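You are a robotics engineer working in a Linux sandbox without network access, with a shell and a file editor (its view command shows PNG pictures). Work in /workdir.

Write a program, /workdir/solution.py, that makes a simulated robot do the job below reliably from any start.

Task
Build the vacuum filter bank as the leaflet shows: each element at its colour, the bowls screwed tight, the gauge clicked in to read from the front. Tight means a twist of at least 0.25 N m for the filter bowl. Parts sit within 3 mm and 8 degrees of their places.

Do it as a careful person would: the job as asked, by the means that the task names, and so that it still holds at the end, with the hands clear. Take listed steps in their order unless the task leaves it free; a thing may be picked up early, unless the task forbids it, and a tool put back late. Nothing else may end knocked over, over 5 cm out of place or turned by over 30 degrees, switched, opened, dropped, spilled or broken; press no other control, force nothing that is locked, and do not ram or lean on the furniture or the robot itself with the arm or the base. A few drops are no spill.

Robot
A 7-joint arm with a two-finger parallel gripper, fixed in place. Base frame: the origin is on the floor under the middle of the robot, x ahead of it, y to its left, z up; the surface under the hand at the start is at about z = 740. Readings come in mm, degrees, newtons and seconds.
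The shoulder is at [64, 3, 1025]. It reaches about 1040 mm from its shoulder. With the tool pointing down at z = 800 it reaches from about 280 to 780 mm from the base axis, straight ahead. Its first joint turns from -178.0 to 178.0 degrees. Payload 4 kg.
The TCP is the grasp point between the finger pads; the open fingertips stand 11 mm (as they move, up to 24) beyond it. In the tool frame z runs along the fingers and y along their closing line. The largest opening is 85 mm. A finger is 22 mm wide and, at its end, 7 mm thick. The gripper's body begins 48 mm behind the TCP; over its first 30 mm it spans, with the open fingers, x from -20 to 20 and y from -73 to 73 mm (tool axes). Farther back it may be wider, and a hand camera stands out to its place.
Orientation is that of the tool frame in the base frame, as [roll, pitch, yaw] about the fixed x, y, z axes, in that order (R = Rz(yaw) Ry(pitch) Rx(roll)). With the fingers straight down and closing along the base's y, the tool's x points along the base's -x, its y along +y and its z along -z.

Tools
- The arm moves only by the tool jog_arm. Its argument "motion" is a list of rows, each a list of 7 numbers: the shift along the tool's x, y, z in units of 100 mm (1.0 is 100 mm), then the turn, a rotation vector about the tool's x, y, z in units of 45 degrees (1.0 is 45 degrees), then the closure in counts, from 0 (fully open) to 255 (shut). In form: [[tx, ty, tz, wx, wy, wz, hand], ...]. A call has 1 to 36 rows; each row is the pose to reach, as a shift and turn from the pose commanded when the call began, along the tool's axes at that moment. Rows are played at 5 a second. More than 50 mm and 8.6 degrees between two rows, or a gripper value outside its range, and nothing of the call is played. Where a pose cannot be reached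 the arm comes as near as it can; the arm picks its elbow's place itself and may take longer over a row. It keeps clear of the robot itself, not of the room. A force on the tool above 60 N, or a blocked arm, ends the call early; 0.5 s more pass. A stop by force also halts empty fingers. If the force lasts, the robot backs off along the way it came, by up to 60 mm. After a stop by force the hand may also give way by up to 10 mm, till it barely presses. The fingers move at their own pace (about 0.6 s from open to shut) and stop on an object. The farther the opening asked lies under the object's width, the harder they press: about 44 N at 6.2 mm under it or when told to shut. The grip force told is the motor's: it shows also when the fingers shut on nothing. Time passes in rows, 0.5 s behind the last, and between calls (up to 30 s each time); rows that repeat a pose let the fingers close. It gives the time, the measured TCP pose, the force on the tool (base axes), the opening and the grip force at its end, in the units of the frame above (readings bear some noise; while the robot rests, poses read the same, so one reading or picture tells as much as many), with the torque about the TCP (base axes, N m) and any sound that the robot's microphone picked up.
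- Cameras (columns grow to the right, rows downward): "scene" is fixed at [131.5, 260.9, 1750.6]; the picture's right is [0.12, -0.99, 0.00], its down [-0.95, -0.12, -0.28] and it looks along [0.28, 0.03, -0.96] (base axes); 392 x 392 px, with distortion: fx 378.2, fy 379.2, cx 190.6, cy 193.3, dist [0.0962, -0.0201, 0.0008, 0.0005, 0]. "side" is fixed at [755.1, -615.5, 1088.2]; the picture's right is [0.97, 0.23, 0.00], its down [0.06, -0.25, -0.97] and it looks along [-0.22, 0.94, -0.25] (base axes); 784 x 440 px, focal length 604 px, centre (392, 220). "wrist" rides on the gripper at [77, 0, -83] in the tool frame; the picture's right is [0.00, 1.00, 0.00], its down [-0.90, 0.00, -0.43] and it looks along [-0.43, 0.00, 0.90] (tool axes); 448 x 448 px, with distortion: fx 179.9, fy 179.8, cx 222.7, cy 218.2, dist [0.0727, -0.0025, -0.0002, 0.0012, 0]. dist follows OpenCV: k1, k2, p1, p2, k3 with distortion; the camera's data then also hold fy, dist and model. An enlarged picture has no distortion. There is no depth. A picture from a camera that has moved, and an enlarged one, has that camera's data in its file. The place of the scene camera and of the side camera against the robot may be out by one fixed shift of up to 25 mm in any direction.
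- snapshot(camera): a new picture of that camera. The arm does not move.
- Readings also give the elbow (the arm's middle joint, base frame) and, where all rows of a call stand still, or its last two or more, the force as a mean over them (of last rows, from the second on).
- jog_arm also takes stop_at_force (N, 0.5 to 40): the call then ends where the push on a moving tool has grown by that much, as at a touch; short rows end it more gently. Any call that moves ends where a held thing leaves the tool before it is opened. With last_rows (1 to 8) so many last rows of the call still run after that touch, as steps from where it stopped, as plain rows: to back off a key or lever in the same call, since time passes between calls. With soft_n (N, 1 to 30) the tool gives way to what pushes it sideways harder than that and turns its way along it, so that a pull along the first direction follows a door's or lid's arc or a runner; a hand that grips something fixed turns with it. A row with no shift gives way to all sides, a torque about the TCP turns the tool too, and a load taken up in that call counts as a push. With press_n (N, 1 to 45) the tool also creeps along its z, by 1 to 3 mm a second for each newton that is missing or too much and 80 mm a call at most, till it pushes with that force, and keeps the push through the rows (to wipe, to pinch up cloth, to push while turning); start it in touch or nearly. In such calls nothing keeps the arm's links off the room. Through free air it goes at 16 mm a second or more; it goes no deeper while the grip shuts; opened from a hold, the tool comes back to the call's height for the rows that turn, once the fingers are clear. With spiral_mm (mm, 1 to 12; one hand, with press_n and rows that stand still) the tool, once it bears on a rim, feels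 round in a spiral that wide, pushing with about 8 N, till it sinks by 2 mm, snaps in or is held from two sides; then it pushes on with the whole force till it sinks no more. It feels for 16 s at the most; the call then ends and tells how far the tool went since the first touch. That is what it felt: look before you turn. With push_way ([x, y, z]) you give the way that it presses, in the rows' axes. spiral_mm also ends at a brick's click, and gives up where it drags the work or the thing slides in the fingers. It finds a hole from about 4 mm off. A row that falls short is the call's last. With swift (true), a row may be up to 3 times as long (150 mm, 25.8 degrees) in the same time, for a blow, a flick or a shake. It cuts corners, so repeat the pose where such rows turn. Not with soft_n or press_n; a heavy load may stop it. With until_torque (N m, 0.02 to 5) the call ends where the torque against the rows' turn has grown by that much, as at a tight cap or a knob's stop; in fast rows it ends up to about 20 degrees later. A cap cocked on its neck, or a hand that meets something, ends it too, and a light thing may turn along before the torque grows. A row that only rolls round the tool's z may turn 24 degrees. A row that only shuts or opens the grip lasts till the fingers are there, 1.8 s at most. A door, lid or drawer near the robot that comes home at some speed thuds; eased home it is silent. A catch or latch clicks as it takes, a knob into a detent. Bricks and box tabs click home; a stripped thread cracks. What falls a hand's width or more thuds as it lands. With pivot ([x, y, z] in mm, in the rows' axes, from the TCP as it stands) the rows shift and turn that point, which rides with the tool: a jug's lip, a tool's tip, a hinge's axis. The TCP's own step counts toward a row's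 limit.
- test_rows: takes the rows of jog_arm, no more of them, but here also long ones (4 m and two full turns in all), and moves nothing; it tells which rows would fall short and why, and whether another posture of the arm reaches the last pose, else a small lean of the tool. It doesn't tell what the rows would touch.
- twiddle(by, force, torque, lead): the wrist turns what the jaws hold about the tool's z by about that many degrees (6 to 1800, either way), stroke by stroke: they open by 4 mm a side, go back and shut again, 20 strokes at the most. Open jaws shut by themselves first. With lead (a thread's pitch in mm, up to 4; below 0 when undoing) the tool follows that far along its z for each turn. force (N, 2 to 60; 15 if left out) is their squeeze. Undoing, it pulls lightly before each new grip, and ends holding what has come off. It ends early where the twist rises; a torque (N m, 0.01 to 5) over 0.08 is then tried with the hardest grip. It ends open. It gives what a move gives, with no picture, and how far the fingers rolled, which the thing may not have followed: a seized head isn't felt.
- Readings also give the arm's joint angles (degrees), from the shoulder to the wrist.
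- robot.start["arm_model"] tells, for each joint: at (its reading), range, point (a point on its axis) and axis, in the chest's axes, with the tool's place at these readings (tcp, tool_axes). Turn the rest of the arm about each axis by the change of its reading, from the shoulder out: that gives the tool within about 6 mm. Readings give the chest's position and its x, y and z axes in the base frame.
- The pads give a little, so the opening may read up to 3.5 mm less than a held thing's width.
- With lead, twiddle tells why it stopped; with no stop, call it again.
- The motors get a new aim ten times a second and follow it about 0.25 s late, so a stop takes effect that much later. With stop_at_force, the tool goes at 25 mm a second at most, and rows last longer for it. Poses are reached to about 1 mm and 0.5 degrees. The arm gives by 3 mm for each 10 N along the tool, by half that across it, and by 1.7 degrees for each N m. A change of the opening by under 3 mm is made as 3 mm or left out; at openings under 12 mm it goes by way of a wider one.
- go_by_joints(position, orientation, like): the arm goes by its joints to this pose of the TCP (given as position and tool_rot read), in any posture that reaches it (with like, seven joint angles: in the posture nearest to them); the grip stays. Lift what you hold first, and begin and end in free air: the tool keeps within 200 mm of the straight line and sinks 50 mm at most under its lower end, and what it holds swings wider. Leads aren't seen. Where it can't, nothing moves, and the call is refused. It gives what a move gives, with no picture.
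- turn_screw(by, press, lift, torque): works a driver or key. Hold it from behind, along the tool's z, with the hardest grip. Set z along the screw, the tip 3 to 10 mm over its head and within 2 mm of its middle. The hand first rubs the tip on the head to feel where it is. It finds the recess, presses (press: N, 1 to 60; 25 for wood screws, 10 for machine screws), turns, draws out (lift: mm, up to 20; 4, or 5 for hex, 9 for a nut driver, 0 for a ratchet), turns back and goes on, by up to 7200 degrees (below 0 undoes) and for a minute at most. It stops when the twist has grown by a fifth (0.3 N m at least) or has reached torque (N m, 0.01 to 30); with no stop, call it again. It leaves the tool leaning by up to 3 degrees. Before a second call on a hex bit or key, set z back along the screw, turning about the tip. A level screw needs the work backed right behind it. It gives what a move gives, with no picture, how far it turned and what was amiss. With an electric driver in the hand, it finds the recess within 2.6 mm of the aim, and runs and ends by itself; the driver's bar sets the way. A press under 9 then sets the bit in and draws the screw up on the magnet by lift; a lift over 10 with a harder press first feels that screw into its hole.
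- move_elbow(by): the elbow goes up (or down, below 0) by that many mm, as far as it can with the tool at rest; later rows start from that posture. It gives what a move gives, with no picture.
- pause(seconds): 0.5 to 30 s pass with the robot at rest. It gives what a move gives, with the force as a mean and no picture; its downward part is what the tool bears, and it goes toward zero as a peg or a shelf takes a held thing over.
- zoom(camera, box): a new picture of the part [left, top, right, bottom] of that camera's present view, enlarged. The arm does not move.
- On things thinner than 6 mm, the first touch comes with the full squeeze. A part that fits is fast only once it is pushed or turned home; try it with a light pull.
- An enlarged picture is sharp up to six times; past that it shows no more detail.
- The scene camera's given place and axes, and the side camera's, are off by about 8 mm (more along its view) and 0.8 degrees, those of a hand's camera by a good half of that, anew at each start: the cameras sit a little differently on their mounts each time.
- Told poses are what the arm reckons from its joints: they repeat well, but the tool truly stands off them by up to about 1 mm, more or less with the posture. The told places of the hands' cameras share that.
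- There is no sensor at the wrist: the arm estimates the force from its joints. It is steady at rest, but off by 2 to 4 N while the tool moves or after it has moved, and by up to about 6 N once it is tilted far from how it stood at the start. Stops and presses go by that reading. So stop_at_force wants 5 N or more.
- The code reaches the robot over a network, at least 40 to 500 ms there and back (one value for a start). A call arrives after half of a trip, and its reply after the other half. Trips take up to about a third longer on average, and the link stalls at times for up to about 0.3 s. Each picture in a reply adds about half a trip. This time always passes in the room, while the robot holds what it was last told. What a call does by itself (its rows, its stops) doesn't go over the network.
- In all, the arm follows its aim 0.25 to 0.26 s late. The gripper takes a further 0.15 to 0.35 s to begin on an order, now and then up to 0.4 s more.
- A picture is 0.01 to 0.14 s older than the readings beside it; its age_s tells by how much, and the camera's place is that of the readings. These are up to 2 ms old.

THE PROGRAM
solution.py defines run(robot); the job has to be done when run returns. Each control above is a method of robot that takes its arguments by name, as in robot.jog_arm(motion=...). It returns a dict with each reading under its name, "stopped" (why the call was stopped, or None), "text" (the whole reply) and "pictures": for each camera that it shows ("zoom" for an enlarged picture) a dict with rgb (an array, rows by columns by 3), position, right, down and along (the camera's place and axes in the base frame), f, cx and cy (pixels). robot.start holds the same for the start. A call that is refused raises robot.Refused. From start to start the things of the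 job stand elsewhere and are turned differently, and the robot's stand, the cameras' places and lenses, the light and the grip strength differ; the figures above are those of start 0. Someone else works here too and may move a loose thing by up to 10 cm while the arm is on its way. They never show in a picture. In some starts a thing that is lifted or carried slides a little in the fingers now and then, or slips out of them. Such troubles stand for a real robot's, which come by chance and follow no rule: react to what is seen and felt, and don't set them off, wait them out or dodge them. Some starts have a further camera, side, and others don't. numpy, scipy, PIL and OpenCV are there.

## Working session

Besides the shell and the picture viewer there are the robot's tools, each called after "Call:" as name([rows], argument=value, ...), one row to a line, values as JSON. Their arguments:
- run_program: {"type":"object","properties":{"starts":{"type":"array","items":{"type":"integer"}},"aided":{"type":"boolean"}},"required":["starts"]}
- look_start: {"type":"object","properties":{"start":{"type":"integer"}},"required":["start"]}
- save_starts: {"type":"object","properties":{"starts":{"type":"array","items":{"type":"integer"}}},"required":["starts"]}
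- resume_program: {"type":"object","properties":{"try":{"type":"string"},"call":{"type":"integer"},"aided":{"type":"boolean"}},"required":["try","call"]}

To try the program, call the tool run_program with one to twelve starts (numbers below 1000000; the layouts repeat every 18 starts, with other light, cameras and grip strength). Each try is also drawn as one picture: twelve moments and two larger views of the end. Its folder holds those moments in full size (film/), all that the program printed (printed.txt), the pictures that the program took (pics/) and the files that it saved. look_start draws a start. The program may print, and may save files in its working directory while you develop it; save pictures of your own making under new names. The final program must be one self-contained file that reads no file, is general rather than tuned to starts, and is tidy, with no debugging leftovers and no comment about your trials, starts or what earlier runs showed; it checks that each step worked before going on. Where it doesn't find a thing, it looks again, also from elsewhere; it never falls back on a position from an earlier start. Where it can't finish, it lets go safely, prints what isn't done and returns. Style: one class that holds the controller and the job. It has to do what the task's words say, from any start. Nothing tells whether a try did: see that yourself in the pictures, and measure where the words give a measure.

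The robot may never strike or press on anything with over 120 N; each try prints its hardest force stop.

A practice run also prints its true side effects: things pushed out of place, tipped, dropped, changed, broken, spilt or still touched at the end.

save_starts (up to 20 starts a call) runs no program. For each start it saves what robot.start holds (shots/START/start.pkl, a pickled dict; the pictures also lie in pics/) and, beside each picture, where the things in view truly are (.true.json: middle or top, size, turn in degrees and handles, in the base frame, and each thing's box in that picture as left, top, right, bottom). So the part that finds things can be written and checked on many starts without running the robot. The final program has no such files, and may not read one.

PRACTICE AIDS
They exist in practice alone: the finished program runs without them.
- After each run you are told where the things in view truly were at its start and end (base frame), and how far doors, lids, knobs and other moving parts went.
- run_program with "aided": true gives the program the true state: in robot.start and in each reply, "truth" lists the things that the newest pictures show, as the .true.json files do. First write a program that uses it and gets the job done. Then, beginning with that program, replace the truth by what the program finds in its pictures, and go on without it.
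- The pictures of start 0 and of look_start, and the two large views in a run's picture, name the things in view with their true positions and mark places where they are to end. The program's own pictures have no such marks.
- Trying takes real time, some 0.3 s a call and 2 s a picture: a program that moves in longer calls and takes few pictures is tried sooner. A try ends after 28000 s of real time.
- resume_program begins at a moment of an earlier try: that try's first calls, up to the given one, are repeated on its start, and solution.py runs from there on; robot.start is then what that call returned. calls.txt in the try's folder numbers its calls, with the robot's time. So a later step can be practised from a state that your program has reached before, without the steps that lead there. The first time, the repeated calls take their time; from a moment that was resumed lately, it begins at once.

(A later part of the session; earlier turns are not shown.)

```bash
cd /workdir && cat src/40_models.py src/45_parts.py src/50_find.py
```

```text
# ---------------------------------------------------------------- the things of the job
# Manifold, boards and leaflet: x to the right and y to the back as seen from the front, z up from the table.
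# Parts: z along the axis, from the end that goes down.

TABLE_Z = 740.0
BOARD_TOP, STAND_TOP = 8.0, 18.0
STATIONS = (-102.0, -25.0, 52.0)
SOCKET_X = 114.9
SEATS, SOCKET = (*STATIONS, SOCKET_X), len(STATIONS)
BAR_TOP, BOSS_TOP, SPIGOT_TOP, SOCKET_TOP = 30.8, 45.0, 61.0, 43.6


def label_points(x):
    """Points of a station's label that its writing leaves free."""
    return np.array([(x + dx, y, 8.2) for dx in np.linspace(-25, 25, 7) for y in (-50.8, -37.4)])


MANIFOLD = make_shape(
    cylinders=[c for x in STATIONS for c in ((x, 0, 20.4, BAR_TOP, 42.6), (x, 0, 18.55, 42.6, BOSS_TOP),
                                             (x, 0, 4.76, BOSS_TOP, 59.7))] + [(SOCKET_X, 0, 9.6, BAR_TOP, SOCKET_TOP)],
    circles=[c for x in STATIONS for c in ((x, 0, 20.4, 42.6), (x, 0, 18.55, BOSS_TOP), (x, 0, 4.76, 59.7))]
    + [(SOCKET_X, 0, 9.6, SOCKET_TOP), (SOCKET_X, 0, 5.37, SOCKET_TOP)],
    boxes=[((-134.3, -31.2, 8), (132.5, 31.2, BAR_TOP)), ((-141.5, -56, 0), (137.5, 55.5, 7.5))],
    lines=[line for x in STATIONS for line in rectangle(x - 28, x + 28, -52.5, -35.7, 8.2)]
    + rectangle(-141.5, 137.5, -56, 55.5, 7.5))

BOARD = make_shape(boxes=[((-130, -120, 0), (130, 120, BOARD_TOP))],
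                   lines=rectangle(-129.8, 129.8, -119.8, 119.8, 7.75) + rectangle(-55.1, 55.1, -117.3, -105, 8.1))
BOARD_LABEL = ((-55, -117, 0), (55, -105, BOARD_TOP))
RING_STANDS = make_shape(
    cylinders=[c for x in (-85, 0, 85) for c in ((x, -66, 23, 8, 15), (x, -66, 18, 15, 21), (x, 8, 4.5, 8, 17.5))],
    circles=[(x, -66, 18.1, 21) for x in (-85, 0, 85)], boxes=[BOARD_LABEL])
GAUGE_BLOCK = make_shape(cylinders=[(0, -50, 17.5, 8, 22)], boxes=[BOARD_LABEL])

LEAFLET_LEAN = turn(x=62.0)
LEAFLET = make_shape(
    boxes=[((-210, 0, -6), (210, 300, -0.5)), ((-150, 40, -120), (150, 240, -6))],
    lines=rectangle(-210, 210, 0, 300, 0) + [((-202, y, 0), (202, y, 0)) for y in (136, 264)]
    + [((x, 8, 0), (x, 264, 0)) for x in (-101, 0, 101)])


def make_kind(name, shape, paint, rests, width, wall, bites, hover, entry, seat, lands=4.0, either_way=False):
    """A kind of part.

    paint: circles (radius, z) on the surface that bears its colour.  rests: the tilts that it can come to rest in.
    width, wall: its width between the jaws and the stretch of its axis that has this width.
    bites: where on its axis the pads take it and how far their tips pass that point, the best first.
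    hover, entry, seat: the heights of its foot over the table where its mate shows under it, where it meets it
    and where it is home.  lands: how far over home it may come to rest once it has found its mate.
    either_way: its two ends are alike.
    """
    skin = [circle_points(0, 0, r, z, 16) for _, _, r, bottom, top in (*shape.cylinders, *shape.glass)
            for z in np.linspace(bottom, top, 2 + int((top - bottom) / 10))]
    skin, height = np.concatenate(skin), shape.bounds[1, 2]
    return Record(name=name, shape=shape, paint=np.concatenate([circle_points(0, 0, r, z, 24) for r, z in paint]),
                  rests=rests, width=width, wall=wall, bites=bites, hover=hover, entry=entry, seat=seat,
                  lands=lands, either_way=either_way,
                  height=height, middle=height / 2 * UP, skin=skin, balls=np.column_stack([skin, np.zeros(len(skin))]),
                  other_way=shift(z=height) @ turn(y=180), size=float(np.linalg.norm(np.ptp(shape.bounds, axis=0)[1:])))


def hollow(outer, inner, height, bevel=0.0):
    return make_shape(cylinders=[(0, 0, outer, 0, height)], bore=inner if height < inner else 0.0,
                      circles=[(0, 0, r, z) for r in (outer, inner) for z in (bevel, height - bevel)])


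RING = make_kind(
    "seal ring", hollow(26.0, 20.8, 5.0, bevel=0.7), paint=[(23.4, 0), (23.4, 5)], rests=(0, 25, 50), either_way=True,
    width=52.0, wall=(0, 5), bites=[], hover=76.0, entry=BOSS_TOP, seat=BAR_TOP)
TUBE = make_kind(
    "core tube", hollow(7.9, 5.25, 50.0), paint=[(6.5, 0), (6.5, 50)], rests=(0, 90), either_way=True,
    width=16.0, wall=(0, 50), bites=[(37, 10), (34, 4), (32, 1), (32, -2), (20, 0)], hover=80.0, entry=SPIGOT_TOP, seat=BOSS_TOP)
ELEMENT = make_kind(
    "filter element", hollow(16.15, 9.1, 42.0), paint=[(12.5, 0), (16.0, 21), (12.5, 42)], rests=(0, 18, 90), either_way=True,
    width=32.9, wall=(0, 42), bites=[(31, 10), (29, 4)], hover=150.0, entry=BOSS_TOP + TUBE.height, seat=BOSS_TOP)
BOWL = make_kind(
    "filter bowl",
    make_shape(cylinders=[(0, 0, 25.8, 0, 12.1)], glass=[(0, 0, 24.5, 12.1, 60), (0, 0, 22, 60, 68.4)],
               dome=(15.5, 60, 9), circles=[(0, 0, r, z) for r in (25.8, 21.2) for z in (0, 12.1)]),
    paint=[(23.4, 0), (25.8, 6), (23.4, 12.1)], rests=(0, 91, 180),
    width=49.0, wall=(13, 60), bites=[(47, 9), (40, 8)], hover=125.0, entry=BOSS_TOP, seat=BAR_TOP + RING.height, lands=7.0)
GAUGE = make_kind(
    "vacuum gauge",
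    make_shape(cylinders=[(0, 0, 19.9, 17.5, 34), (0, 0, 18, 34, 35), (0, 0, 7, 11, 17.5), (0, 0, 4.9, 0, 11)],
               circles=[(0, 0, 18, 35), (0, 0, 19.75, 34), (0, 0, 19.75, 17.5), (0, 0, 4.9, 0)]),
    paint=[(5, 35), (12, 35)], rests=(0, 50, 90, 180),
    width=40.0, wall=(17.5, 34), bites=[(26, 10), (26, 5)], hover=70.0, entry=SOCKET_TOP, seat=SOCKET_TOP - 11.0)
KINDS = (RING, TUBE, ELEMENT, BOWL, GAUGE)
NEEDLE_AT_REST = 210.0
THREAD_PITCH, THREAD_TURN = 2.0, 1080.0


def seat_of(kind, station):
    return shift(SEATS[station], 0.0, kind.seat)


def middle_of(kind, T):
    return apply(T, kind.middle)


def set_on_origin(kind, T):
    """The shift that brings a part's middle over the origin and its lowest point to height nil."""
    return shift(*-middle_of(kind, T)[:2], -apply(T, kind.skin)[:, 2].min())


# ---------------------------------------------------------------- finding things in pictures

def colour_at(view, points):
    return sample(view.rgb, project(view, points))


def label_colours(view, T):
    """The mean colour of each station's label, for a manifold at T."""
    return np.array([np.median(colour_at(view, apply(T, label_points(x))), axis=0) for x in STATIONS])


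def level_places(view, step, mask=None, z=TABLE_Z):
    """Places on the table, step pixels apart, that the view shows (where a mask is set)."""
    pixels = np.stack(np.meshgrid(np.arange(0, view.size[0], step), np.arange(0, view.size[1], step)), -1)
    pixels = pixels.reshape(-1, 2)
    if mask is not None:
        pixels = pixels[sample(mask.astype(np.float32), pixels) > 0.5]
    places = on_level(view, pixels, z)
    places[:, 2] = TABLE_Z
    distance = np.hypot(places[:, 0], places[:, 1])
    return places[(distance > 240) & (distance < 1020) & (places[:, 0] > -0.35 * distance)]


def find_level(shape, view, places, yaws, lean=np.eye(4), loose=0.01):
    """Poses of a large thing that stands level on the table, the best borne out first: (support, pose)."""
    scale = float(pixels_per_mm(view, places.mean(0))) if len(places) else 1.0
    attitudes, blockers, results = [turn(z=yaw) @ lean for yaw in yaws], [view.hand], []
    for _, T in search(shape, attitudes, places, view, direction_map(view, max(1.5, 3 * scale)), 8, 25.0):
        T = fit(shape, T, [view], (15, 15, loose, 0.01, 0.01, 5), (8, 6, 4, 3, 2), lambda _: blockers)
        results.append((edge_support(shape, T, view, blockers, tolerance=1.5), T))
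    return sorted(results, key=lambda result: -result[0])


def find_manifold(view, least):
    """The manifold's pose in a wide view, with at least that support and a label at each station, or None."""
    step = max(3, int(6 * pixels_per_mm(view, on_level(view, view.size / 2, TABLE_Z))))
    for support, T in find_level(MANIFOLD, view, level_places(view, step), range(0, 360, 5), loose=15.0):
        labels = label_colours(view, T) + 3.0
        bare = colour_at(view, apply(T, [((a + b) / 2, -44, 8) for a, b in zip(STATIONS, STATIONS[1:])])).mean(0) + 3.0
        contrasts = np.linalg.norm(np.log(labels / bare), axis=1)
        if support > least and contrasts.min() > 0.2 and np.ptp(tint(labels), axis=0).min() > 0.3:
            return T
    return None


def calibrate(views, poses, T, blockers):
    """Fit the hand camera's true seat and the manifold's pose T to views of it from several sides.

    poses: the manifold's pose as each view alone shows it.  Gives the seat, in the told camera's frame, and T.
    """
    spread, state = (8, 8, 12, 1, 1, 1, 20, 20, 2, 0.05, 0.05, 5), np.zeros(12)

    def unpack(v):
        return shift(*v[:3]) @ turn(*v[3:6]), shift(*v[6:9]) @ T @ turn(*v[9:])

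    for reach in (1.5, 1.2, 1.0, 0.7):
        matches = [match_edges(MANIFOLD, at, view, blockers(view), reach) for view, at in zip(views, poses)]
        local = [apply(inverse(at), match.points) for match, at in zip(matches, poses)]

        def residuals(step):
            seat, placed = unpack(state + step)
            return np.concatenate([misfit(match, apply(placed, points), match.view.told @ seat)
                                   for match, points in zip(matches, local)])

        for width in (4.0, 1.0, 0.4):
            state = state + robust_step(residuals, np.concatenate([m.weights for m in matches]), spread, state, width)
        seat, placed = unpack(state)
        poses = [placed] * len(views)
        for view in views:
            view.camera = view.told @ seat
    return seat, placed


def ground(points, fixtures):
    """The height of what lies under each point: the table or a fixed thing on it."""
    z = np.full(len(points), TABLE_Z)
    for shape, T in fixtures:
        local = apply(inverse(T), points)[:, :2]
        for low, high in shape.boxes:
            over = np.all((local > low[:2]) & (local < high[:2]), axis=1)
            z[over] = np.maximum(z[over], TABLE_Z + high[2])
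    return z


def tint(colour):
    """A colour's red and blue against its green, whatever its brightness."""
    red, green, blue = np.moveaxis(np.asarray(colour) + 0.02, -1, 0)
    return np.stack([np.log(red / green), np.log(blue / green)], -1)


def part_colour(kind, T, view, blockers=()):
    """The colour that a part at T shows, or None where its coloured surface is out of sight."""
    points = apply(T, kind.paint[~hidden_by(kind.shape, kind.paint, apply(inverse(T), view.camera[:3, 3]))])
    points = points[unhidden(view, points, blockers)] if len(points) else points
    return np.median(colour_at(view, points), axis=0) if len(points) > 5 else None


def station_for(colour, labels):
    """The number of the station whose label has this colour, or None."""
    white = labels[labels.min(1).argmax()]
    wanted = tint(labels / white)
    gaps = np.linalg.norm(tint(colour / white) - wanted, axis=1) / (0.2 + 0.45 * np.linalg.norm(wanted, axis=1))
    k = int(gaps.argmin())
    return k if gaps[k] < 1 and colour.max() > 0.35 * labels[k].max() else None


def right_colour(kind, colour, labels):
    """Whether a part of that kind can have the colour, in the light that the labels show."""
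    if colour is None:
        return kind in (TUBE, GAUGE)
    if kind is ELEMENT:
        return station_for(colour, labels) is not None
    shade = colour / labels[labels.min(1).argmax()]
    if kind is RING:
        return tint(shade)[0] > 0.5
    plain = np.linalg.norm(tint(shade)) < 0.45
    return plain and (shade.mean() < 0.6 if kind is BOWL else shade.mean() > 0.5 if kind is GAUGE else True)


def find_parts(kind, view, fixtures, labels, near=None, within=None):
    """Poses in which a view may show a part of that kind, the best borne out first: (support, pose)."""
    scale = float(pixels_per_mm(view, on_level(view, view.size / 2, TABLE_Z)))
    field, blockers, found = direction_map(view, max(1.0, 1.2 * scale)), [view.hand], []
    busy = cv2.blur(np.abs(field[1:-1, 1:-1]), (1 + int(1.3 * kind.width * scale),) * 2) > 0.06
    for tilt in kind.rests:
        rest, level = set_on_origin(kind, turn(y=tilt)) @ turn(y=tilt), tilt % 180 == 0
        step = max(2, round((1.8 if level and kind is TUBE else 2.8) * scale))
        places = level_places(view, step, busy, TABLE_Z + 4 + apply(rest, kind.middle)[2])
        if near is not None:
            places = places[np.linalg.norm(places[:, :2] - near[:2], axis=1) < within]
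        places[:, 2] = ground(places, fixtures)
        count = 1 + int(35 * math.sin(math.radians(tilt))) // (2 if kind.either_way and tilt == 90 else 1)
        attitudes = [turn(z=yaw) @ rest for yaw in np.arange(count) / count * (180 if kind.either_way and tilt == 90 else 360)]
        for _, T in search(kind.shape, attitudes, places, view, field, 5, 0.6 * kind.width):
            lean = 0.01 if level else 4.0
            T = fit(kind.shape, T, [view], (4, 4, 2.0 * scale, lean, lean, 6), (3, 2, 1.5, 1), lambda _: blockers, kind.middle)
            if right_colour(kind, part_colour(kind, T, view, blockers), labels):
                found.append((edge_support(kind.shape, T, view, blockers) * (1 - tilt / 900), T))
    return sorted(found, key=lambda result: -result[0])


def at_true_height(kind, T, views, blockers):
    """A pose seen in the first view, slid along its line of sight to where the views bear it out best."""
    sight = views[0].camera[:3, 3] - middle_of(kind, T)
    poses = [shift(*(rise * sight / sight[2])) @ T for rise in range(-12, 50, 2)]
    return max(poses, key=lambda P: sum(edge_support(kind.shape, P, view, blockers(view), 1.0) for view in views))


def settle(kind, T, views, blockers):
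    """A part's pose fitted to close views, and its support; one that fits as well upright is taken to be so."""
    def support(P):
        return np.mean([edge_support(kind.shape, P, view, blockers(view), 0.5) for view in views])

    T = fit(kind.shape, T, views, (5, 5, 8, 12, 12, 12), (3, 2, 1.5, 1, 0.7, 0.6), blockers, kind.middle)
    if kind.either_way and T[2, 2] < 0:
        T = T @ kind.other_way
    tilt = angle_between(T[:3, 2], UP)
    if tilt < 15.0:
        upright = shift(*middle_of(kind, T)) @ turn(z=heading(T[:3, 0])) @ shift(*-kind.middle)
        upright = fit(kind.shape, upright, views, (2, 2, 3, 0.001, 0.001, 0.001), (2, 1.5, 1, 0.7, 0.6), blockers)
        if tilt < 2.5 or support(upright) > support(T) - 0.02:
            T, levels = upright, TABLE_Z + np.array([0.0, BOARD_TOP, STAND_TOP])
            T[2, 3] = next((level for level in levels if abs(T[2, 3] - level) < 1.8), T[2, 3])
    return T, support(T)


def read_dial(T, view):
    """The gauge's pose with its -y toward the dial's foot, going by the red needle; None if that does not show."""
    angles = np.radians(np.arange(0, 360, 1.0))[:, None]
    radii = np.linspace(5, 12, 15)
    points = apply(T, np.stack([radii * np.cos(angles), radii * np.sin(angles), 0 * angles * radii + GAUGE.height], -1))
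    if angle_between(T[:3, 2], view.camera[:3, 3] - T[:3, 3]) > 65 or not unhidden(view, points[:, -1], [view.hand]).all():
        return None
    redness = tint(colour_at(view, points) + 10.0)[..., 0].mean(1)
    redness -= np.median(redness)
    if redness.max() < 0.15:
        return None
    weights = np.maximum(redness - 0.5 * redness.max(), 0.0)
    return T @ turn(z=math.degrees(np.angle(weights @ np.exp(1j * angles[:, 0]))) - NEEDLE_AT_REST)
```

```bash
cd /workdir && cat src/60_arm.py src/65_grip.py src/70_job.py
```

```text
# ---------------------------------------------------------------- the hand and the arm

POINT_DOWN = pose(np.diag([1.0, -1.0, -1.0]))
FULL_OPENING = 85.2


def counts_for(opening):
    return float(np.clip((FULL_OPENING - opening) / 0.3335, 0, 255))


def tip_reach(opening):
    """How far the fingertips stand beyond the TCP; they swing forward as they shut."""
    return 11.0 + math.sqrt(57.5 ** 2 - (37.0 - (85.4 - opening) / 2) ** 2) - 44.0


def hand_boxes(opening):
    """The hand in the tool frame: (low corner, high corner, margin wanted round it)."""
    h, tip = opening / 2, tip_reach(opening)
    finger = [(11, h, h + 7, tip - 38, tip, 0.0), (8, h + 7, h + 13.5, tip - 38, tip - 5, 0.5),
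              (14, h - 1, h + 31, tip - 58, tip - 38, 1.5), (19.5, max(h - 16, 0), max(h + 30, 52), -72, tip - 54, 3.0)]
    boxes = [((-x, min(s * y0, s * y1), z0), (x, max(s * y0, s * y1), z1), margin)
             for x, y0, y1, z0, z1, margin in finger for s in (-1, 1)]
    return boxes + [((-20, -70, -108), (20, 70, -62), 4.0), ((-54, -38, -140), (38, 38, -92), 5.0),
                    ((64, -15, -114), (100, 15, -80), 6.0), ((38, -49, -172), (78, 49, -138), 6.0)]


def hand_shape(opening):
    """What of the hand can stand in the hand camera's way."""
    return make_shape(boxes=[box[:2] for box in hand_boxes(opening)[:-2]])


def finger_sides(opening):
    """The long edges of the fingertips' pale sides, which face the hand camera."""
    h, tip = opening / 2, tip_reach(opening)
    return make_shape(boxes=[((0, 0, -200), (1, 1, -199))],
                      lines=[((11, s * (h + y), tip - 34), (11, s * (h + y), tip - 1)) for s in (-1, 1) for y in (1.5, 6.8)])


def box_points(low, high, spacing):
    grid = np.stack(np.meshgrid(*(np.linspace(a, b, 1 + math.ceil((b - a) / spacing)) for a, b in zip(low, high))), -1)
    grid = grid.reshape(-1, 3)
    return grid[(np.isclose(grid, low) | np.isclose(grid, high)).any(1)]


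@functools.lru_cache(maxsize=None)
def hand_balls(opening):
    """The hand and the wrist as balls in the tool frame: rows of x, y, z, radius."""
    balls = [(0, 0, z, 52.0) for z in range(-170, -331, -40)]
    for low, high, margin in hand_boxes(opening):
        balls += [(*point, margin) for point in box_points(low, high, 4.5 + 3.0 * margin)]
    return np.array(balls, float)


def shape_distance(shape, points):
    """Distance of points (in the shape's frame) from the shape; below nil inside it."""
    distance = np.full(len(points), np.inf)
    for x, y, r, bottom, top in np.concatenate([shape.cylinders, shape.glass]):
        out = np.hypot(points[:, 0] - x, points[:, 1] - y) - r
        over = np.abs(points[:, 2] - (bottom + top) / 2) - (top - bottom) / 2
        distance = np.minimum(distance, np.hypot(np.maximum(out, 0), np.maximum(over, 0))
                              + np.minimum(np.maximum(out, over), 0))
    for low, high in shape.boxes:
        out = np.abs(points - (low + high) / 2) - (high - low) / 2
        distance = np.minimum(distance, np.linalg.norm(np.maximum(out, 0), axis=1) + np.minimum(out.max(1), 0))
    return distance


def clearance(balls, poses, things, enough=20.0):
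    """The least gap, up to enough, between balls carried through poses and the things (shape, pose)."""
    points = np.concatenate([apply(T, balls[:, :3]) for T in poses])
    radii = np.tile(balls[:, 3], len(poses))
    least = enough
    for shape, T in things:
        local = apply(inverse(T), points)
        near = np.all(np.abs(local - shape.bounds.mean(0)) - radii[:, None] < np.ptp(shape.bounds, axis=0) / 2 + least, 1)
        if near.any():
            least = min(least, float((shape_distance(shape, local[near]) - radii[near]).min()))
    return least


def arm_measures(start):
    """Shoulder place, link lengths and joint ranges from the robot's own arm model."""
    model, chest = start["arm_model"], np.array(start["chest position"], float)
    points = np.array(model["point"] + [model["tcp"]], float)
    upper, fore, hand = (np.linalg.norm(points[b] - points[a]) for a, b in ((1, 3), (3, 5), (5, 7)))
    return Record(shoulder=chest + (*points[0, :2], points[1, 2]), upper=upper, fore=fore, hand=hand,
                  ranges=np.array(model["range"], float))


def postures(arm, tools):
    """For tool poses: the easiest elbow-up joint angles, and their strain (infinite where out of reach)."""
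    tools = np.asarray(tools).reshape(-1, 4, 4)
    wrist = tools[:, :3, 3] - arm.hand * tools[:, :3, 2] - arm.shoulder
    span = np.linalg.norm(wrist, axis=1)
    bend = np.arccos(np.clip((span ** 2 - arm.upper ** 2 - arm.fore ** 2) / (2 * arm.upper * arm.fore), -1, 1))
    lift = np.arccos(wrist[:, 2] / span) - np.arctan2(arm.fore * np.sin(bend), arm.upper + arm.fore * np.cos(bend))
    swing = np.arctan2(wrist[:, 1], wrist[:, 0])
    upright = Rotation.from_euler("ZY", np.stack([swing, lift], 1))
    elbow = Rotation.from_rotvec(bend[:, None] * (0, 1, 0))
    best, least = np.zeros((len(tools), 7)), np.full(len(tools), np.inf)
    for swivel in (0, -15, 15, -30, 30):
        upper = Rotation.from_rotvec(unit(wrist) * math.radians(swivel)) * upright
        u = upper.as_matrix()
        w = (upper * elbow).inv().as_matrix() @ tools[:, :3, :3] * (-1, -1, 1)
        back = np.where(u[:, 0, 2] * np.cos(swing) + u[:, 1, 2] * np.sin(swing) < 0, -1.0, 1.0)
        q = np.degrees(np.stack([
            np.arctan2(back * u[:, 1, 2], back * u[:, 0, 2]), back * np.arccos(np.clip(u[:, 2, 2], -1, 1)),
            -np.arctan2(back * u[:, 2, 1], -back * u[:, 2, 0]), bend, -np.arctan2(w[:, 1, 2], w[:, 0, 2]),
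            np.arccos(np.clip(w[:, 2, 2], -1, 1)), -np.arctan2(w[:, 2, 1], -w[:, 2, 0])], 1))
        room = np.minimum(q - arm.ranges[:, 0], arm.ranges[:, 1] - q) - (20, 10, 20, 6, 40, 6, 20)
        room = np.column_stack([room, q[:, 5] - 12, q[:, 3] - 17])
        strain = ((np.maximum(1 - room / 25, 0) ** 2).sum(1) * 1.5 + (q[:, 6] / 130) ** 2 + (q[:, 4] / 120) ** 2
                  + (swivel / 25) ** 2)
        strain = np.where(room.min(1) < 0, np.inf, strain)
        better = strain < least
        best[better], least[better] = q[better], strain[better]
    return best, least


def stance(arm, T):
    """A tool pose as bearing and distance from the shoulder, height, lean (two angles) and spin."""
    offset = T[:3, 3] - arm.shoulder
    local = turn(z=-heading(offset)) @ pose(T[:3, :3]) @ POINT_DOWN
    lean = unit(np.cross(UP, local[:3, 2])) * angle_between(UP, local[:3, 2])
    spin = heading((turn(*-lean) @ local)[:3, 0])
    return np.array([heading(offset), np.hypot(*offset[:2]), T[2, 3], lean[0], lean[1], spin])


def stance_pose(arm, bearing, distance, height, lean_x=0.0, lean_y=0.0, spin=0.0):
    return (shift(*arm.shoulder[:2]) @ turn(z=bearing) @ shift(distance, 0, height)
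            @ turn(lean_x, lean_y) @ turn(z=spin) @ POINT_DOWN)


def within_reach(arm, T):
    """The pose drawn in toward the robot as far as the arm's length demands."""
    wrist = T[:3, 3] - arm.hand * T[:3, 2] - arm.shoulder
    allowed = math.sqrt(max((arm.upper + arm.fore - 6.0) ** 2 - wrist[2] ** 2, 0.0))
    return shift(*-unit(wrist[:2]) * max(np.hypot(*wrist[:2]) - allowed, 0.0)) @ T


def between(A, B, f):
    """The pose a fraction f of the way from A to B."""
    move, rotation = twist_of(inverse(A) @ B)
    return A @ shift(*(f * move)) @ turn(*(f * rotation))


def pace(way, step):
    """Poses along a way, one for each row, at most step mm apart, starting and ending gently."""
    legs = [twist_of(inverse(A) @ B) for A, B in zip(way, way[1:])]
    marks = np.cumsum([0.0] + [max(np.linalg.norm(move) / step, np.linalg.norm(rotation) / 7.5, 1e-6)
                               for move, rotation in legs])
    speeds = np.ones(max(1, math.ceil(marks[-1])))
    if marks[-1] > 2:
        speeds = np.concatenate([[0.35, 0.7], speeds[2:], [0.7, 0.35]])
    rows = np.interp(np.cumsum(speeds) / speeds.sum() * marks[-1], marks, np.arange(len(way)))
    return [between(way[k], way[k + 1], at - k) for at in rows for k in [min(int(at), len(way) - 2)]]


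# ---------------------------------------------------------------- ways to hold a part

PAD_HALF_WIDTH, PAD_LENGTH = 11.0, 36.0
JAW_PLAY, SQUEEZE, APPROACH = 11.0, 12.0, 85.0
STEEPEST = 77.0
RING_WALL = 9.0
HOLD_VIEW = 170.0

# How a part may have moved between the pads: the spread of its pose, the swings to try, and the doubt about it.
SLIPS = (((0.02, 0.25, 3, 0.02, 0.02, 0.02), (0,), 0.0), ((3, 0.25, 3, 0.3, 5, 0.3), (0, -9, 9, -22, 22), 0.1))
RING_SLIPS = (((2, 0.25, 1, 5, 5, 5), (0, -9, 9, -22, 22), 0.0),)


def make_grip(T, width, cost, lean=0.0, short=0.0, slack=0.0):
    """A way to hold a part: the tool's pose in the part's frame and the width between the pads.

    lean: of the fingers from the part's axis.  short: how far over its seat the part has to be let go.
    slack: how far the rounded fingertips may seem to reach into what the part rests on.
    """
    return Record(pose=T, width=width, cost=cost, lean=lean, short=short, slack=slack, play=min(JAW_PLAY, width - 1.5))


def ring_grips():
    """A ring is taken by its wall, so that it stays round: on its stand with the outer finger slanting under it."""
    def by_wall(side, tilt, depth):
        return (shift(z=RING.height / 2) @ POINT_DOWN @ shift(y=23.3 * side) @ turn(x=tilt * side)
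                @ shift(y=-1.5 * side, z=depth - tip_reach(RING_WALL)))

    return [grip for side in (-1, 1) for grip in (make_grip(by_wall(side, 32.0, 5.3), RING_WALL, 0.0, short=11.5, slack=4.0),
                                                  make_grip(by_wall(side, 0.0, 2.2), RING_WALL, 3.0, short=25.5, slack=0.5))]


def grips_for(kind):
    """Ways to take a part."""
    if kind is RING:
        return ring_grips()
    low, high = kind.wall
    axis, tips, grips = np.linspace(low, high, 50)[:, None] * UP, tip_reach(kind.width), []
    for lean, (rank, (at, depth)) in itertools.product(range(-150, 151, 15), enumerate(kind.bites)):
        T = shift(z=at) @ turn(y=lean) @ POINT_DOWN @ shift(z=depth - tips)
        x, _, z = apply(inverse(T), axis).T
        on_pad = (np.abs(x) < PAD_HALF_WIDTH) & (z < tips) & (z > tips - PAD_LENGTH)
        if on_pad.mean() >= min(10.0 / (high - low), 0.75):
            grips.append(make_grip(T, kind.width, 0.5 * rank, abs(lean)))
    return grips


def slant(tool):
    """How far the fingers point off straight down."""
    return angle_between(tool[:3, 2], -UP)


def presenting(kind, in_hand, lying=False):
    """The tool pose that stands a held part on the origin, or lays it there."""
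    axis = (POINT_DOWN @ in_hand)[:3, 2]
    goal = unit(axis * (1, 1, 0)) if lying else UP
    tool = turn(*unit(np.cross(axis, goal)) * angle_between(axis, goal)) @ POINT_DOWN
    return set_on_origin(kind, tool @ in_hand) @ tool


def facing_hand(kind, in_hand):
    """A held part's pose, named so that a part with like ends has its top toward the hand."""
    return in_hand @ kind.other_way if kind.either_way and in_hand[2, 2] > 0 else in_hand


# ---------------------------------------------------------------- the job

TABLE = make_shape(boxes=[((-1500, -1500, -60), (1500, 1500, 0))])
COLUMN = make_shape(cylinders=[(0, 0, 150, -1100, -200), (0, 0, 80, -200, 150)])
CARRY_Z = TABLE_Z + 125.0
SAFE_Z = TABLE_Z + 380.0
SQUINT = -6.0
GIVE = 0.3
PATIENCE = 8
RING_PRESS_OPENING, GAUGE_PRESS_OPENING = 43.5, 30.0
CLICK_FORCE = 28.0
BOWL_TORQUE, BOWL_PRESS, STROKE = 0.42, 9.0, 280.0
PECKS = [(0.0, 0.0)] + [point[:2] for radius, count in ((0.9, 6), (1.8, 10), (0.4, 3), (2.7, 14))
                        for point in circle_points(0, 0, radius, 0, count)]
SURVEY_SPOTS = ([(-330, 10), (330, 10), (0, -10)], [(-480, -40), (-380, 240), (-60, 130)],
                [(380, 240), (560, 0)], [(-280, -170), (280, -170)], [(-700, 100), (-560, 400), (640, 300)])


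class FilterBankBuilder:
    """Drives the arm and builds the filter bank.  A step that fails raises RuntimeError and is tried anew."""

    def __init__(self, robot):
        self.robot = robot
        self.arm = arm_measures(robot.start)
        self.jaws = self.camera_seat = np.eye(4)
        self.heard = ""
        self.note(robot.start)
        self.opening = FULL_OPENING
        self.lens = robot.start["pictures"]["wrist"]
        self.mount = inverse(self.tool) @ told_camera(self.lens)
        self.manifold = self.labels = None
        self.surroundings = [(TABLE, shift(z=TABLE_Z)), (COLUMN, shift(*self.arm.shoulder))]
        self.boards, self.fittings, self.leaflet = [], [], []
        self.parts = []
        self.held = self.around = self.last_seen = None
        self.thorough = self.manifold_lost = False

    # ------------------------------------------------------------ moving

    def note(self, reply):
        """Take in the readings of a reply; gives why its call was stopped, or None."""
        self.reply = reply
        told = pose(Rotation.from_euler("xyz", reply["tool_rot"], degrees=True).as_matrix(), reply["position"])
        self.tool = told @ self.jaws
        self.width = reply["gripper_width"]
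        self.heard += str(reply.get("heard") or "")
        return reply["stopped"]

    def play(self, poses, **options):
        """Take the tool through poses, a row for each; gives why it stopped short, or None."""
        origin = self.tool
        while poses:
            twists = [twist_of(self.jaws @ inverse(origin) @ T @ inverse(self.jaws)) for T in poses[:36]]
            rows = [[*(move / 100), *(rotation / 45), counts_for(self.opening)] for move, rotation
                    in itertools.takewhile(lambda twist: np.linalg.norm(twist[1]) < 165, twists)]
            stop = self.note(self.robot.jog_arm(motion=np.array(rows).tolist(), **options))
            if self.held and self.width < self.held.grip.width - 5.0:
                part, self.held = self.held, None
                part.pose = self.tool @ part.in_hand
                self.forget(part)
                raise RuntimeError(f"the {part.kind.name} has left the hand")
            if stop or "out of reach" in self.reply["text"]:
                return stop or "out of reach"
            origin, poses = poses[len(rows) - 1], poses[len(rows):]
        return None

    def move(self, *way, step=30.0):
        """A free move along a way that ends at rest."""
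        stop = self.play(pace([self.tool, *way], step) + [way[-1]] * 2)
        if stop:
            raise RuntimeError(f"a move ended early ({stop})")

    def feel(self, target, force=8.0, step=4.0):
        """Move slowly toward a pose; tells whether something was touched on the way."""
        return bool(self.play(pace([self.tool, target], step) + [target], stop_at_force=force))

    def set_jaws(self, opening):
        self.opening = float(np.clip(opening, 0.0, FULL_OPENING))
        return self.play([self.tool] * 2)

    def things(self, but=None):
        """All that the hand has to keep off, as shapes and poses."""
        return self.surroundings + self.leaflet + self.fixtures() + self.standing(but)

    def standing(self, but=None):
        return [(part.kind.shape, part.pose) for part in self.parts if part is not but and part is not self.held]

    def fixtures(self):
        return self.boards + self.fittings + ([] if self.manifold is None else [(MANIFOLD, self.manifold)])

    def bulk(self):
        """The hand and what it holds, as balls in the tool frame."""
        balls = hand_balls(round(self.width))
        if self.held:
            points = apply(self.held.in_hand, self.held.kind.skin)
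            balls = np.concatenate([balls, np.column_stack([points, np.zeros(len(points))])])
        return balls

    def easiest(self, poses, costs, room):
        """The number of the best pose, by its cost, the arm's strain and room(number) in mm; None if none will do."""
        costs = np.asarray(costs) + postures(self.arm, poses)[1]
        best, least = None, np.inf
        for k in np.argsort(costs):
            if costs[k] >= least:
                break
            gap = room(k)
            total = costs[k] + 4.0 * max(0.0, 1.0 - gap / 8.0) ** 2
            if gap > 0 and total < least:
                best, least = k, total
        return best

    def route(self, target):
        """A clear way to a pose: up to the carrying height, round the robot's axis and down."""
        balls, start, end = self.bulk(), stance(self.arm, self.tool), stance(self.arm, target)
        for at, wrist in ((start, self.reply["joint angles"][6]), (end, postures(self.arm, target)[0][0, 6])):
            at[5] = wrist + wrap(at[5] - wrist)
        count = 2 + int(np.abs((end - start) / (3, 30, 30, 8, 8, 8)).max())

        def raised(T, floor):
            return shift(z=max(0.0, floor - (apply(T, balls[:, :3])[:, 2] - balls[:, 3]).min())) @ T

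        for floor, inward in ((CARRY_Z, 0), (CARRY_Z, 80), (CARRY_Z, 160), (CARRY_Z + 70, 80), (CARRY_Z + 160, 0)):
            way = []
            for f in np.linspace(0, 1, count + inward // 20):
                at = start + f * (end - start)
                at[1] = max(at[1] - inward * math.sin(math.pi * f) ** 0.5, min(at[1], 380.0))
                way.append(within_reach(self.arm, raised(stance_pose(self.arm, *at), floor)))
            ends = min(clearance(balls, [T], self.things()) for T in (way[0], way[-1]))
            if clearance(balls, way, self.things()) >= np.clip(ends - 1.0, 2.0, 15.0):
                return way + [target]
        raise RuntimeError("no clear way")

    def travel(self, target):
        """Go to a pose by a clear way; an empty arm whose shoulder has wound itself round is straightened first."""
        if not self.held and abs(wrap(self.reply["joint angles"][0] - stance(self.arm, self.tool)[0])) > 60.0:
            self.unfold()
        self.move(*self.route(target), step=30.0 if self.held else 42.0)

    def unfold(self):
        """Rise, and bring the arm into its easiest posture with the hand camera on the far side."""
        self.play(pace([self.tool, within_reach(self.arm, shift(z=max(SAFE_Z - self.tool[2, 3], 1.0)) @ self.tool)], 35.0))
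        bearing = stance(self.arm, self.tool)[0]
        target = stance_pose(self.arm, bearing, 420.0, SAFE_Z)
        self.note(self.robot.go_by_joints(position=target[:3, 3].tolist(), orientation=[180.0, 0.0, bearing],
                                          like=postures(self.arm, target)[0][0].tolist()))

    # ------------------------------------------------------------ looking

    def view_of(self, picture):
        view = make_view(picture, told_camera(picture) @ self.camera_seat)
        view.told = told_camera(picture)
        view.tool = view.camera @ inverse(self.mount)
        view.hand = (hand_shape(self.width), view.tool)
        return view

    def snapshot(self):
        return self.view_of(self.robot.snapshot(camera="wrist")["pictures"]["wrist"])

    def zoom(self, point, size):
        """An enlarged view of the hand camera, size mm wide at the point."""
        x, y, depth = apply(inverse(self.tool @ self.mount), point)
        flat, limit = np.array([x, y]) / depth, min(np.shape(self.lens["rgb"])[:2])
        middle = (self.lens["cx"], self.lens["cy"]) + self.lens["f"] * flat * (1 + self.lens["dist"][0] * flat @ flat)
        side = int(np.clip(self.lens["f"] * size / depth, limit / 6, limit))
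        left, top = (int(v) for v in np.clip(middle - side / 2, 0, limit - side))
        return self.view_of(self.robot.zoom(camera="wrist", box=[left, top, left + side, top + side])["pictures"]["zoom"])

    def look(self, point, size, distance, lean=(0.0, 0.0), spin=0.0):
        """Bring the camera over a point, as near to the given lean and spin as is easy, and take a view."""
        camera = turn(y=SQUINT) @ shift(0, 0, -distance) @ turn(y=-SQUINT) @ shift(*-self.mount[:3, 3])
        frame = shift(*point) @ turn(z=heading(point - self.arm.shoulder))
        changes = np.array(list(itertools.product((0, -15, 15), (0, -12, -24, -36, 12), (0, -30, 30, -60, 60, -90, 90))))
        options = [frame @ turn(*(lean + change[:2])) @ turn(z=spin + change[2]) @ POINT_DOWN @ camera
                   for change in changes]
        k = self.easiest(options, np.abs(changes) @ (1 / 8, 1 / 8, 1 / 25),
                         lambda k: clearance(self.bulk(), [options[k]], self.things(), 30.0) - 18.0)
        if k is None:
            raise RuntimeError("no place to look from")
        self.travel(options[k])
        return self.zoom(point, size)
```

```bash
cd /workdir && cat src/75_scene.py src/80_handle.py
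```

```text
    # ------------------------------------------------------------ the fixed things

    def locate_manifold(self):
        """Look round from high up till the manifold is found."""
        first = stance(self.arm, self.tool)[0]
        for bearing, distance in [(first, 400.0), *itertools.product((-30, 10, 50, -70, 90), (420.0, 540.0))]:
            self.move(stance_pose(self.arm, bearing, distance, SAFE_Z), step=42.0)
            guess = find_manifold(self.snapshot(), 0.45)
            if guess is not None:
                bearing, distance = stance(self.arm, guess)[:2]
                self.move(stance_pose(self.arm, bearing, np.clip(distance - 60.0, 330.0, 520.0), SAFE_Z), step=42.0)
                self.manifold = find_manifold(self.zoom(guess[:3, 3], 440.0), 0.55)
                if self.manifold is not None:
                    return
        raise RuntimeError("the manifold is not to be seen")

    def calibrate_camera(self):
        """View the manifold from all round, to learn how the hand camera truly sits and what the labels' colours are."""
        views, poses = [], []
        for lean, spin in (((0, 0), 0), ((0, -32), 0), ((0, -10), 90), ((30, 0), 80), ((-30, 0), -80), ((0, -10), -90)):
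            view = self.look(apply(self.manifold, (0, 0, BAR_TOP)), 290.0, 240.0, lean, spin)
            T = fit(MANIFOLD, self.manifold, [view], (10, 10, 12, 1, 1, 2), (8, 6, 4, 3, 2, 1.5, 1), lambda v: [v.hand])
            if edge_support(MANIFOLD, T, view, [view.hand]) < 0.5:
                T = find_manifold(view, 0.55)
            if T is not None:
                views.append(view)
                poses.append(T)
        if len(views) < 4:
            raise RuntimeError("the manifold is not seen well enough")
        level = shift(*self.manifold[:2, 3], TABLE_Z) @ turn(z=heading(self.manifold[:3, 0]))
        self.camera_seat, self.manifold = calibrate(views, poses, level, lambda v: [v.hand])
        self.mount = self.mount @ self.camera_seat
        self.labels = np.median([label_colours(view, self.manifold) for view in views], axis=0)

    def calibrate_jaws(self):
        """Look at the fingers, to learn how far to the side of the told TCP they truly meet."""
        self.set_jaws(40.0)
        view = self.zoom(self.tool[:3, 3], 90.0)
        view.camera = self.mount
        T = fit(finger_sides(self.width), np.eye(4), [view], (2, 3, 0.01, 0.01, 0.01, 0.01), (2.5, 1.5, 1, 0.7, 0.5))
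        if edge_support(finger_sides(self.width), T, view) < 0.5:
            raise RuntimeError("the fingers are not seen well enough")
        self.jaws = self.jaws @ shift(y=T[1, 3])
        self.mount = shift(y=-T[1, 3]) @ self.mount
        self.note(self.reply)

    def locate_leaflet(self):
        """Find the leaflet, which stands tall enough to be in the hand's way."""
        for x in (0, -250, 250):
            view = self.look(apply(self.manifold, (x, 240, 60)), 620.0, 470.0, (0, -28))
            yaws = heading(self.manifold[:3, 0]) + np.arange(-45, 46, 3)
            found = find_level(LEAFLET, view, level_places(view, 5), yaws, LEAFLET_LEAN)
            if found and found[0][0] > 0.4:
                self.leaflet = [(LEAFLET, found[0][1])]
                return

    def note_board(self, view):
        """Add a parts board that the view shows, if it is a new one."""
        view = blanked(view, self.leaflet + [(MANIFOLD, self.manifold)])
        yaws = heading(self.manifold[:3, 0]) + np.arange(-45, 46, 3)
        for support, T in find_level(BOARD, view, level_places(view, 6), yaws)[:1]:
            if support > 0.62 and all(np.linalg.norm(T[:3, 3] - known[:3, 3]) > 200 for _, known in self.boards):
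                has_stands = edge_support(RING_STANDS, T, view, [view.hand], 1.5) > 0.45
                self.boards.append((BOARD, T))
                self.fittings.append((RING_STANDS if has_stands else GAUGE_BLOCK, T))

    # ------------------------------------------------------------ the parts

    def lacking(self, kind):
        return (1 if kind is GAUGE else len(STATIONS)) - sum(part.kind is kind for part in self.parts)

    def forget(self, part):
        """Strike a part from the known ones; the search for it will begin where it last was."""
        self.parts = [other for other in self.parts if other is not part]
        self.last_seen = np.array([*middle_of(part.kind, part.pose)[:2], TABLE_Z])

    def in_the_way(self, kind, but=None):
        """The known things that a loose part of that kind cannot reach into."""
        fittings = [(shape, T) for shape, T in self.fittings if not (kind is GAUGE and shape is GAUGE_BLOCK)]
        return fittings + [(MANIFOLD, self.manifold)] + self.standing(but)

    def without_known(self, view, kind):
        """The view with what is known already blanked out; a ring may lie right on a fixed thing."""
        known = self.standing() if kind is RING or self.thorough else self.in_the_way(kind)
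        return blanked(view, self.leaflet + known)

    def blockers(self, but=None):
        """A function that gives, for a view, all that may hide a part in it."""
        return lambda view: [view.hand, (MANIFOLD, self.manifold)] + self.fittings + self.standing(but)

    def survey(self, kinds, first=None):
        """Look over the table, near the point first to begin with, till no part of these kinds is lacking."""
        rounds = [apply(self.manifold, [(x, y, 0) for x, y in spots]) for spots in SURVEY_SPOTS]
        for spots in ([] if first is None else [[first]]) + rounds:
            if not any(self.lacking(kind) for kind in kinds):
                return
            views = []
            for spot in spots:
                try:
                    views.append(self.look(spot, 440.0, 380.0, (0, -8)))
                except RuntimeError as trouble:
                    print(f"skipped a look: {trouble}")
                    continue
                if len(self.boards) < 2:
                    self.note_board(views[-1])
            for kind in kinds:
                self.collect(kind, views)

    def collect(self, kind, views):
        """Examine the likeliest sightings of a kind in wide views, till none of it is lacking."""
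        if not self.lacking(kind):
            return
        sightings = [sighting for view in views for sighting in
                     find_parts(kind, self.without_known(view, kind), self.fixtures(), self.labels)]
        tried = []
        for support, T in sorted(sightings, key=lambda sighting: -sighting[0]):
            middle = middle_of(kind, T)
            taken = tried + [middle_of(part.kind, part.pose) for part in self.parts if not part.placed]
            if support < 0.42 or not self.lacking(kind) or len(tried) > 6:
                break
            if all(np.linalg.norm((middle - other)[:2]) > 0.4 * kind.width + 8 for other in taken):
                tried.append(middle)
                self.examine(kind, middle)

    def examine(self, kind, middle):
        """Look closely from two sides; a part of that kind that is there joins the known ones.  Gives it, or None."""
        size, blockers = kind.size + 65.0, self.blockers()
        first = self.look(middle, size, 215.0, (22, -12))
        alike = [(kind.shape, part.pose) for part in self.parts if part.kind is kind]
        sightings = find_parts(kind, blanked(first, self.leaflet + alike), self.fixtures(), self.labels, middle, 30.0)[:5]
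        if not sightings or sightings[0][0] < 0.35:
            return None
        views = [first, self.look(middle_of(kind, sightings[0][1]), size, 215.0, (-22, -12))]
        solid = self.surroundings + self.boards + self.in_the_way(kind)
        fits = [settle(kind, at_true_height(kind, T, views, blockers), views, blockers) for _, T in sightings]
        T, support = max(((T, support * (clearance(kind.balls, [T], solid) > -3.0)) for T, support in fits),
                         key=lambda result: result[1])
        colours = [part_colour(kind, T, view, blockers(view)) for view in views]
        if support < 0.45 or not all(right_colour(kind, colour, self.labels) for colour in colours):
            return None
        part = Record(kind=kind, pose=T, support=support, placed=False, station=None, dial_read=False, mishaps=0)
        if kind is ELEMENT:
            part.station = station_for(np.mean(colours, axis=0), self.labels)
            if part.station is None or any(other.kind is kind and other.station == part.station for other in self.parts):
                return None
        if kind is GAUGE:
            readings = [reading for reading in (read_dial(T, view) for view in views) if reading is not None]
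            if readings:
                part.pose, part.dial_read = readings[0], True
            elif T[2, 2] > 0.9:
                return None
        self.parts.append(part)
        return part

    # ------------------------------------------------------------ taking and setting down

    def room(self, poses, openings, part):
        """The gap round the hand in these poses; fixed things, whose places are sure, may come nearer."""
        balls = np.concatenate([hand_balls(round(opening)) for opening in openings])
        fixed = clearance(balls, poses, self.surroundings + self.fixtures(), 4.0) - 0.3
        return min(clearance(balls, poses, self.leaflet + self.standing(part), 10.0) - 1.5, 3.0 * fixed)

    def plan_grip(self, part, seat):
        """The best grip for a part: along its axis if it can go to its seat so, else one to set it up by."""
        kind = part.kind
        ends = [np.eye(4), kind.other_way] if kind.either_way else [np.eye(4)]
        spins = [turn(z=heading(part.pose[2, :3]) + spin) for spin in range(0, 360, 15)]
        grips = []
        for spin, end, grip in itertools.product(spins, ends, grips_for(kind)):
            grip = Record(**{**vars(grip), "pose": spin @ end @ grip.pose, "direct": grip.lean == 0})
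            tool = part.pose @ grip.pose
            if slant(tool) > STEEPEST or abs(tool[2, 1]) > (0.8 if grip.direct else 0.2):
                continue
            if grip.direct and kind is GAUGE:
                grip.direct = part.dial_read and self.seating(part, grip, inverse(grip.pose), seat) is not None
            if not grip.direct:
                grip.cost += 12.0 + (grip.lean / 50) ** 2 if grip.lean < STEEPEST else 24.0 + ((grip.lean - 90) / 50) ** 2
            grip.cost += (slant(tool) / 40) ** 2
            grips.append(grip)
        tools = [part.pose @ grip.pose for grip in grips]

        def room(k):
            grip, opening = grips[k], grips[k].width + grips[k].play
            way = [tools[k] @ shift(z=-back) for back in (grip.slack, 15, 30, 50, APPROACH)] + [shift(z=40) @ tools[k]]
            gap = min(self.room(way, [opening], part), self.room(way[:1], [grip.width], part))
            if gap <= 0 or (kind is not RING and clearance(hand_balls(round(opening)), way[:1], [(kind.shape, part.pose)]) < 1):
                return 0.0
            return gap if grip.direct or self.staging(part, facing_hand(kind, inverse(grip.pose))) is not None else 0.0

        strain = postures(self.arm, [tool @ shift(z=-APPROACH) for tool in tools])[1]
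        k = self.easiest(tools, [grip.cost for grip in grips] + 0.3 * strain, room)
        if k is None:
            raise RuntimeError(f"no way to take the {kind.name}")
        return grips[k]

    def pick(self, part, seat):
        """Take a part and lift it clear."""
        kind, grip = part.kind, self.plan_grip(part, seat)
        self.opening = grip.width + grip.play
        self.travel(part.pose @ grip.pose @ shift(z=-APPROACH))
        self.confirm(part, self.zoom(middle_of(kind, part.pose), kind.size + 65.0))
        grasp = part.pose @ grip.pose
        self.around = self.opening
        if self.feel(grasp @ shift(z=-22.0)) or self.feel(grasp):
            self.forget(part)
            raise RuntimeError(f"the hand met something on its way to the {kind.name}")
        self.set_jaws(grip.width - SQUEEZE)
        if abs(self.width - grip.width + 1.0) > 4.0:
            self.forget(part)
            raise RuntimeError(f"the jaws did not shut on the {kind.name}")
        self.note_hold(part, grip)
        self.held, self.around = part, None
        if self.feel(shift(z=25.0) @ self.tool, force=15.0):
            raise RuntimeError(f"the {kind.name} did not come up")

    def note_hold(self, part, grip):
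        """Measure how a part sits in the shut jaws while it still rests at its known height."""
        kind = part.kind
        view = self.zoom(middle_of(kind, part.pose), HOLD_VIEW)
        centring = middle_of(kind, inverse(grip.pose))[1] - middle_of(kind, inverse(view.tool) @ part.pose)[1]
        T = shift(*(centring * view.tool[:3, 1])) @ part.pose
        T = fit(kind.shape, T, [view], (1, 1, 0.02, 0.02, 0.02, 0.02), (1.5, 1, 0.7, 0.5), self.blockers(but=part))
        part.grip, part.in_hand = grip, facing_hand(kind, inverse(view.tool) @ T)

    def confirm(self, part, view):
        """Refine a part's place by a view from the hand's way to it; if it is no longer there, forget it."""
        kind, blockers = part.kind, self.blockers(but=part)
        spread = (2, 2, 0.02, 0.02, 0.02, 0.02 if abs(part.pose[2, 2]) > 0.99 else 2)
        T = fit(kind.shape, part.pose, [view], spread, (2, 1.5, 1, 0.7, 0.6), blockers, kind.middle)
        if edge_support(kind.shape, T, view, blockers(view), 0.5) < max(0.35, 0.6 * part.support):
            self.forget(part)
            raise RuntimeError(f"the {kind.name} is not where it was")
        part.pose = T

    def check_hold(self, view):
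        """Measure how the held part sits in the jaws, between which it may have slid or swung."""
        part, kind = self.held, self.held.kind
        view = Record(**{**vars(view), "camera": self.mount, "hand": (view.hand[0], np.eye(4))})
        fingers, pads = [view.hand], np.array([0.0, 0.0, tip_reach(part.grip.width) - 6.0])
        down, results = view.tool[:3, :3].T @ -UP * (1, 0, 1), []
        for spread, swings, doubt in RING_SLIPS if kind is RING else SLIPS:
            for slide, swing in itertools.product((0, 3, 7, 12), swings):
                T = shift(*(pads + slide * down)) @ turn(y=swing) @ shift(*-pads) @ part.in_hand
                T = fit(kind.shape, T, [view], spread, (2.5, 1.5, 1, 0.7, 0.5), lambda _: fingers, apply(inverse(T), pads))
                results.append((edge_support(kind.shape, T, view, fingers, 0.35) - doubt - 0.03 * bool(slide or swing), T))
        support, T = max(results, key=lambda result: result[0])
        if support < 0.35:
            raise RuntimeError(f"the {kind.name} is not seen in the hand")
        dial = read_dial(T, view) if kind is GAUGE else None
        part.in_hand = T if dial is None else dial
        return support

    def seating(self, part, grip, in_hand, seat):
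        """The best tool pose that has a held part at a seat on the manifold, or None."""
        kind, home = part.kind, self.manifold @ seat
        tools = [home @ turn(z=spin) @ inverse(in_hand) for spin in ([0] if kind is GAUGE else range(0, 360, 15))]
        aside = [np.linalg.norm((apply(tool, self.mount[:3, 3]) - apply(self.manifold, (0, -60, 0)))[:2]) / 60
                 for tool in tools]
        k = self.easiest(tools, aside, lambda k: self.room(
            [shift(z=grip.short + up) @ tools[k] @ shift(z=-grip.slack) for up in (3, 20, 45)], [grip.width + grip.play], part))
        return None if k is None else tools[k]

    def free_spots(self, part, radius):
        """Level spots on the table or a board, between the fixed things, with nothing else within radius."""
        corners = np.concatenate([apply(T, [(x, y, 0) for x in shape.bounds[:, 0] for y in shape.bounds[:, 1]])
                                  for shape, T in self.fixtures()] + [[T[:3, 3]] for _, T in self.leaflet])
        known = cv2.convexHull(corners[:, :2].astype(np.float32))
        grid = apply(self.manifold, list(itertools.product(range(-440, 441, 40), range(-140, 181, 40), [0])))
        spots = []
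        for spot in grid:
            heights = ground(circle_points(*spot[:2], radius, 0, 12), self.fixtures())
            ball = np.array([[*spot[:2], heights[0] + 15.0, radius]])
            if (np.ptp(heights) < 0.5 and heights[0] < TABLE_Z + 10 and cv2.pointPolygonTest(known, spot[:2], True) > radius
                    and clearance(ball, [np.eye(4)], self.leaflet + self.fittings + self.standing(part)
                                  + [(MANIFOLD, self.manifold)]) > 12.0):
                spots.append((*spot[:2], heights[0]))
        return np.reshape(spots, (-1, 3))

    def staging(self, part, in_hand):
        """The best tool pose that sets a held part down within easy reach, upright if it can be; or None."""
        kind = part.kind
        lying = angle_between(in_hand[:3, 2], -UP) > STEEPEST + 6
        base = presenting(kind, in_hand, lying)
        spots = self.free_spots(part, max(kind.width, kind.height * lying) / 2 + 16.0)
        ease = (np.linalg.norm((spots - self.arm.shoulder)[:, :2], axis=1) - 500.0) ** 2 / 120 ** 2
        ease += np.linalg.norm((spots - part.pose[:3, 3])[:, :2], axis=1) / 200
        choices = list(itertools.product(np.argsort(ease)[:25], range(0, 360, 20)))
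        tools = [shift(*spots[k]) @ turn(z=spin) @ base for k, spin in choices]
        if not tools:
            return None

        def room(k):
            way = [shift(z=up) @ tools[k] for up in (0, 30, 60)] + [tools[k] @ shift(z=-back) for back in (25, 50)]
            return self.room(way, [kind.width + JAW_PLAY], part)

        k = self.easiest(tools, [ease[k] for k, _ in choices], room)
        return None if k is None else tools[k]

    def set_down(self):
        """Set the held part on a free spot, and find it there."""
        part, kind = self.held, self.held.kind
        tool = self.staging(part, part.in_hand)
        if tool is None:
            raise RuntimeError(f"no place to set the {kind.name} down")
        self.travel(shift(z=25.0) @ tool)
        planned = tool @ part.in_hand
        self.check_hold(self.zoom(apply(self.tool, middle_of(kind, part.in_hand)), HOLD_VIEW))
        tool = planned @ turn(z=heading((inverse(planned) @ tool @ part.in_hand)[:3, 0])) @ inverse(part.in_hand)
        self.move(shift(z=12.0) @ tool)
        self.feel(shift(z=-3.0) @ tool, force=6.0, step=1.5)
        self.let_go()
        self.forget(part)
        return self.examine(kind, middle_of(kind, planned))

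    def leave(self, station=None):
        """Count the held part as standing where the hand has it, or as fitted at a station."""
        part, self.held = self.held, None
        part.pose = self.tool @ part.in_hand
        if station is not None:
            part.pose, part.placed, part.station = self.manifold @ seat_of(part.kind, station), True, station

    def let_go(self, station=None):
        """Open the jaws and draw the fingers back."""
        part = self.held
        self.leave(station)
        self.set_jaws(part.grip.width + part.grip.play)
        self.move(self.tool @ shift(z=-50.0), step=12.0)
```

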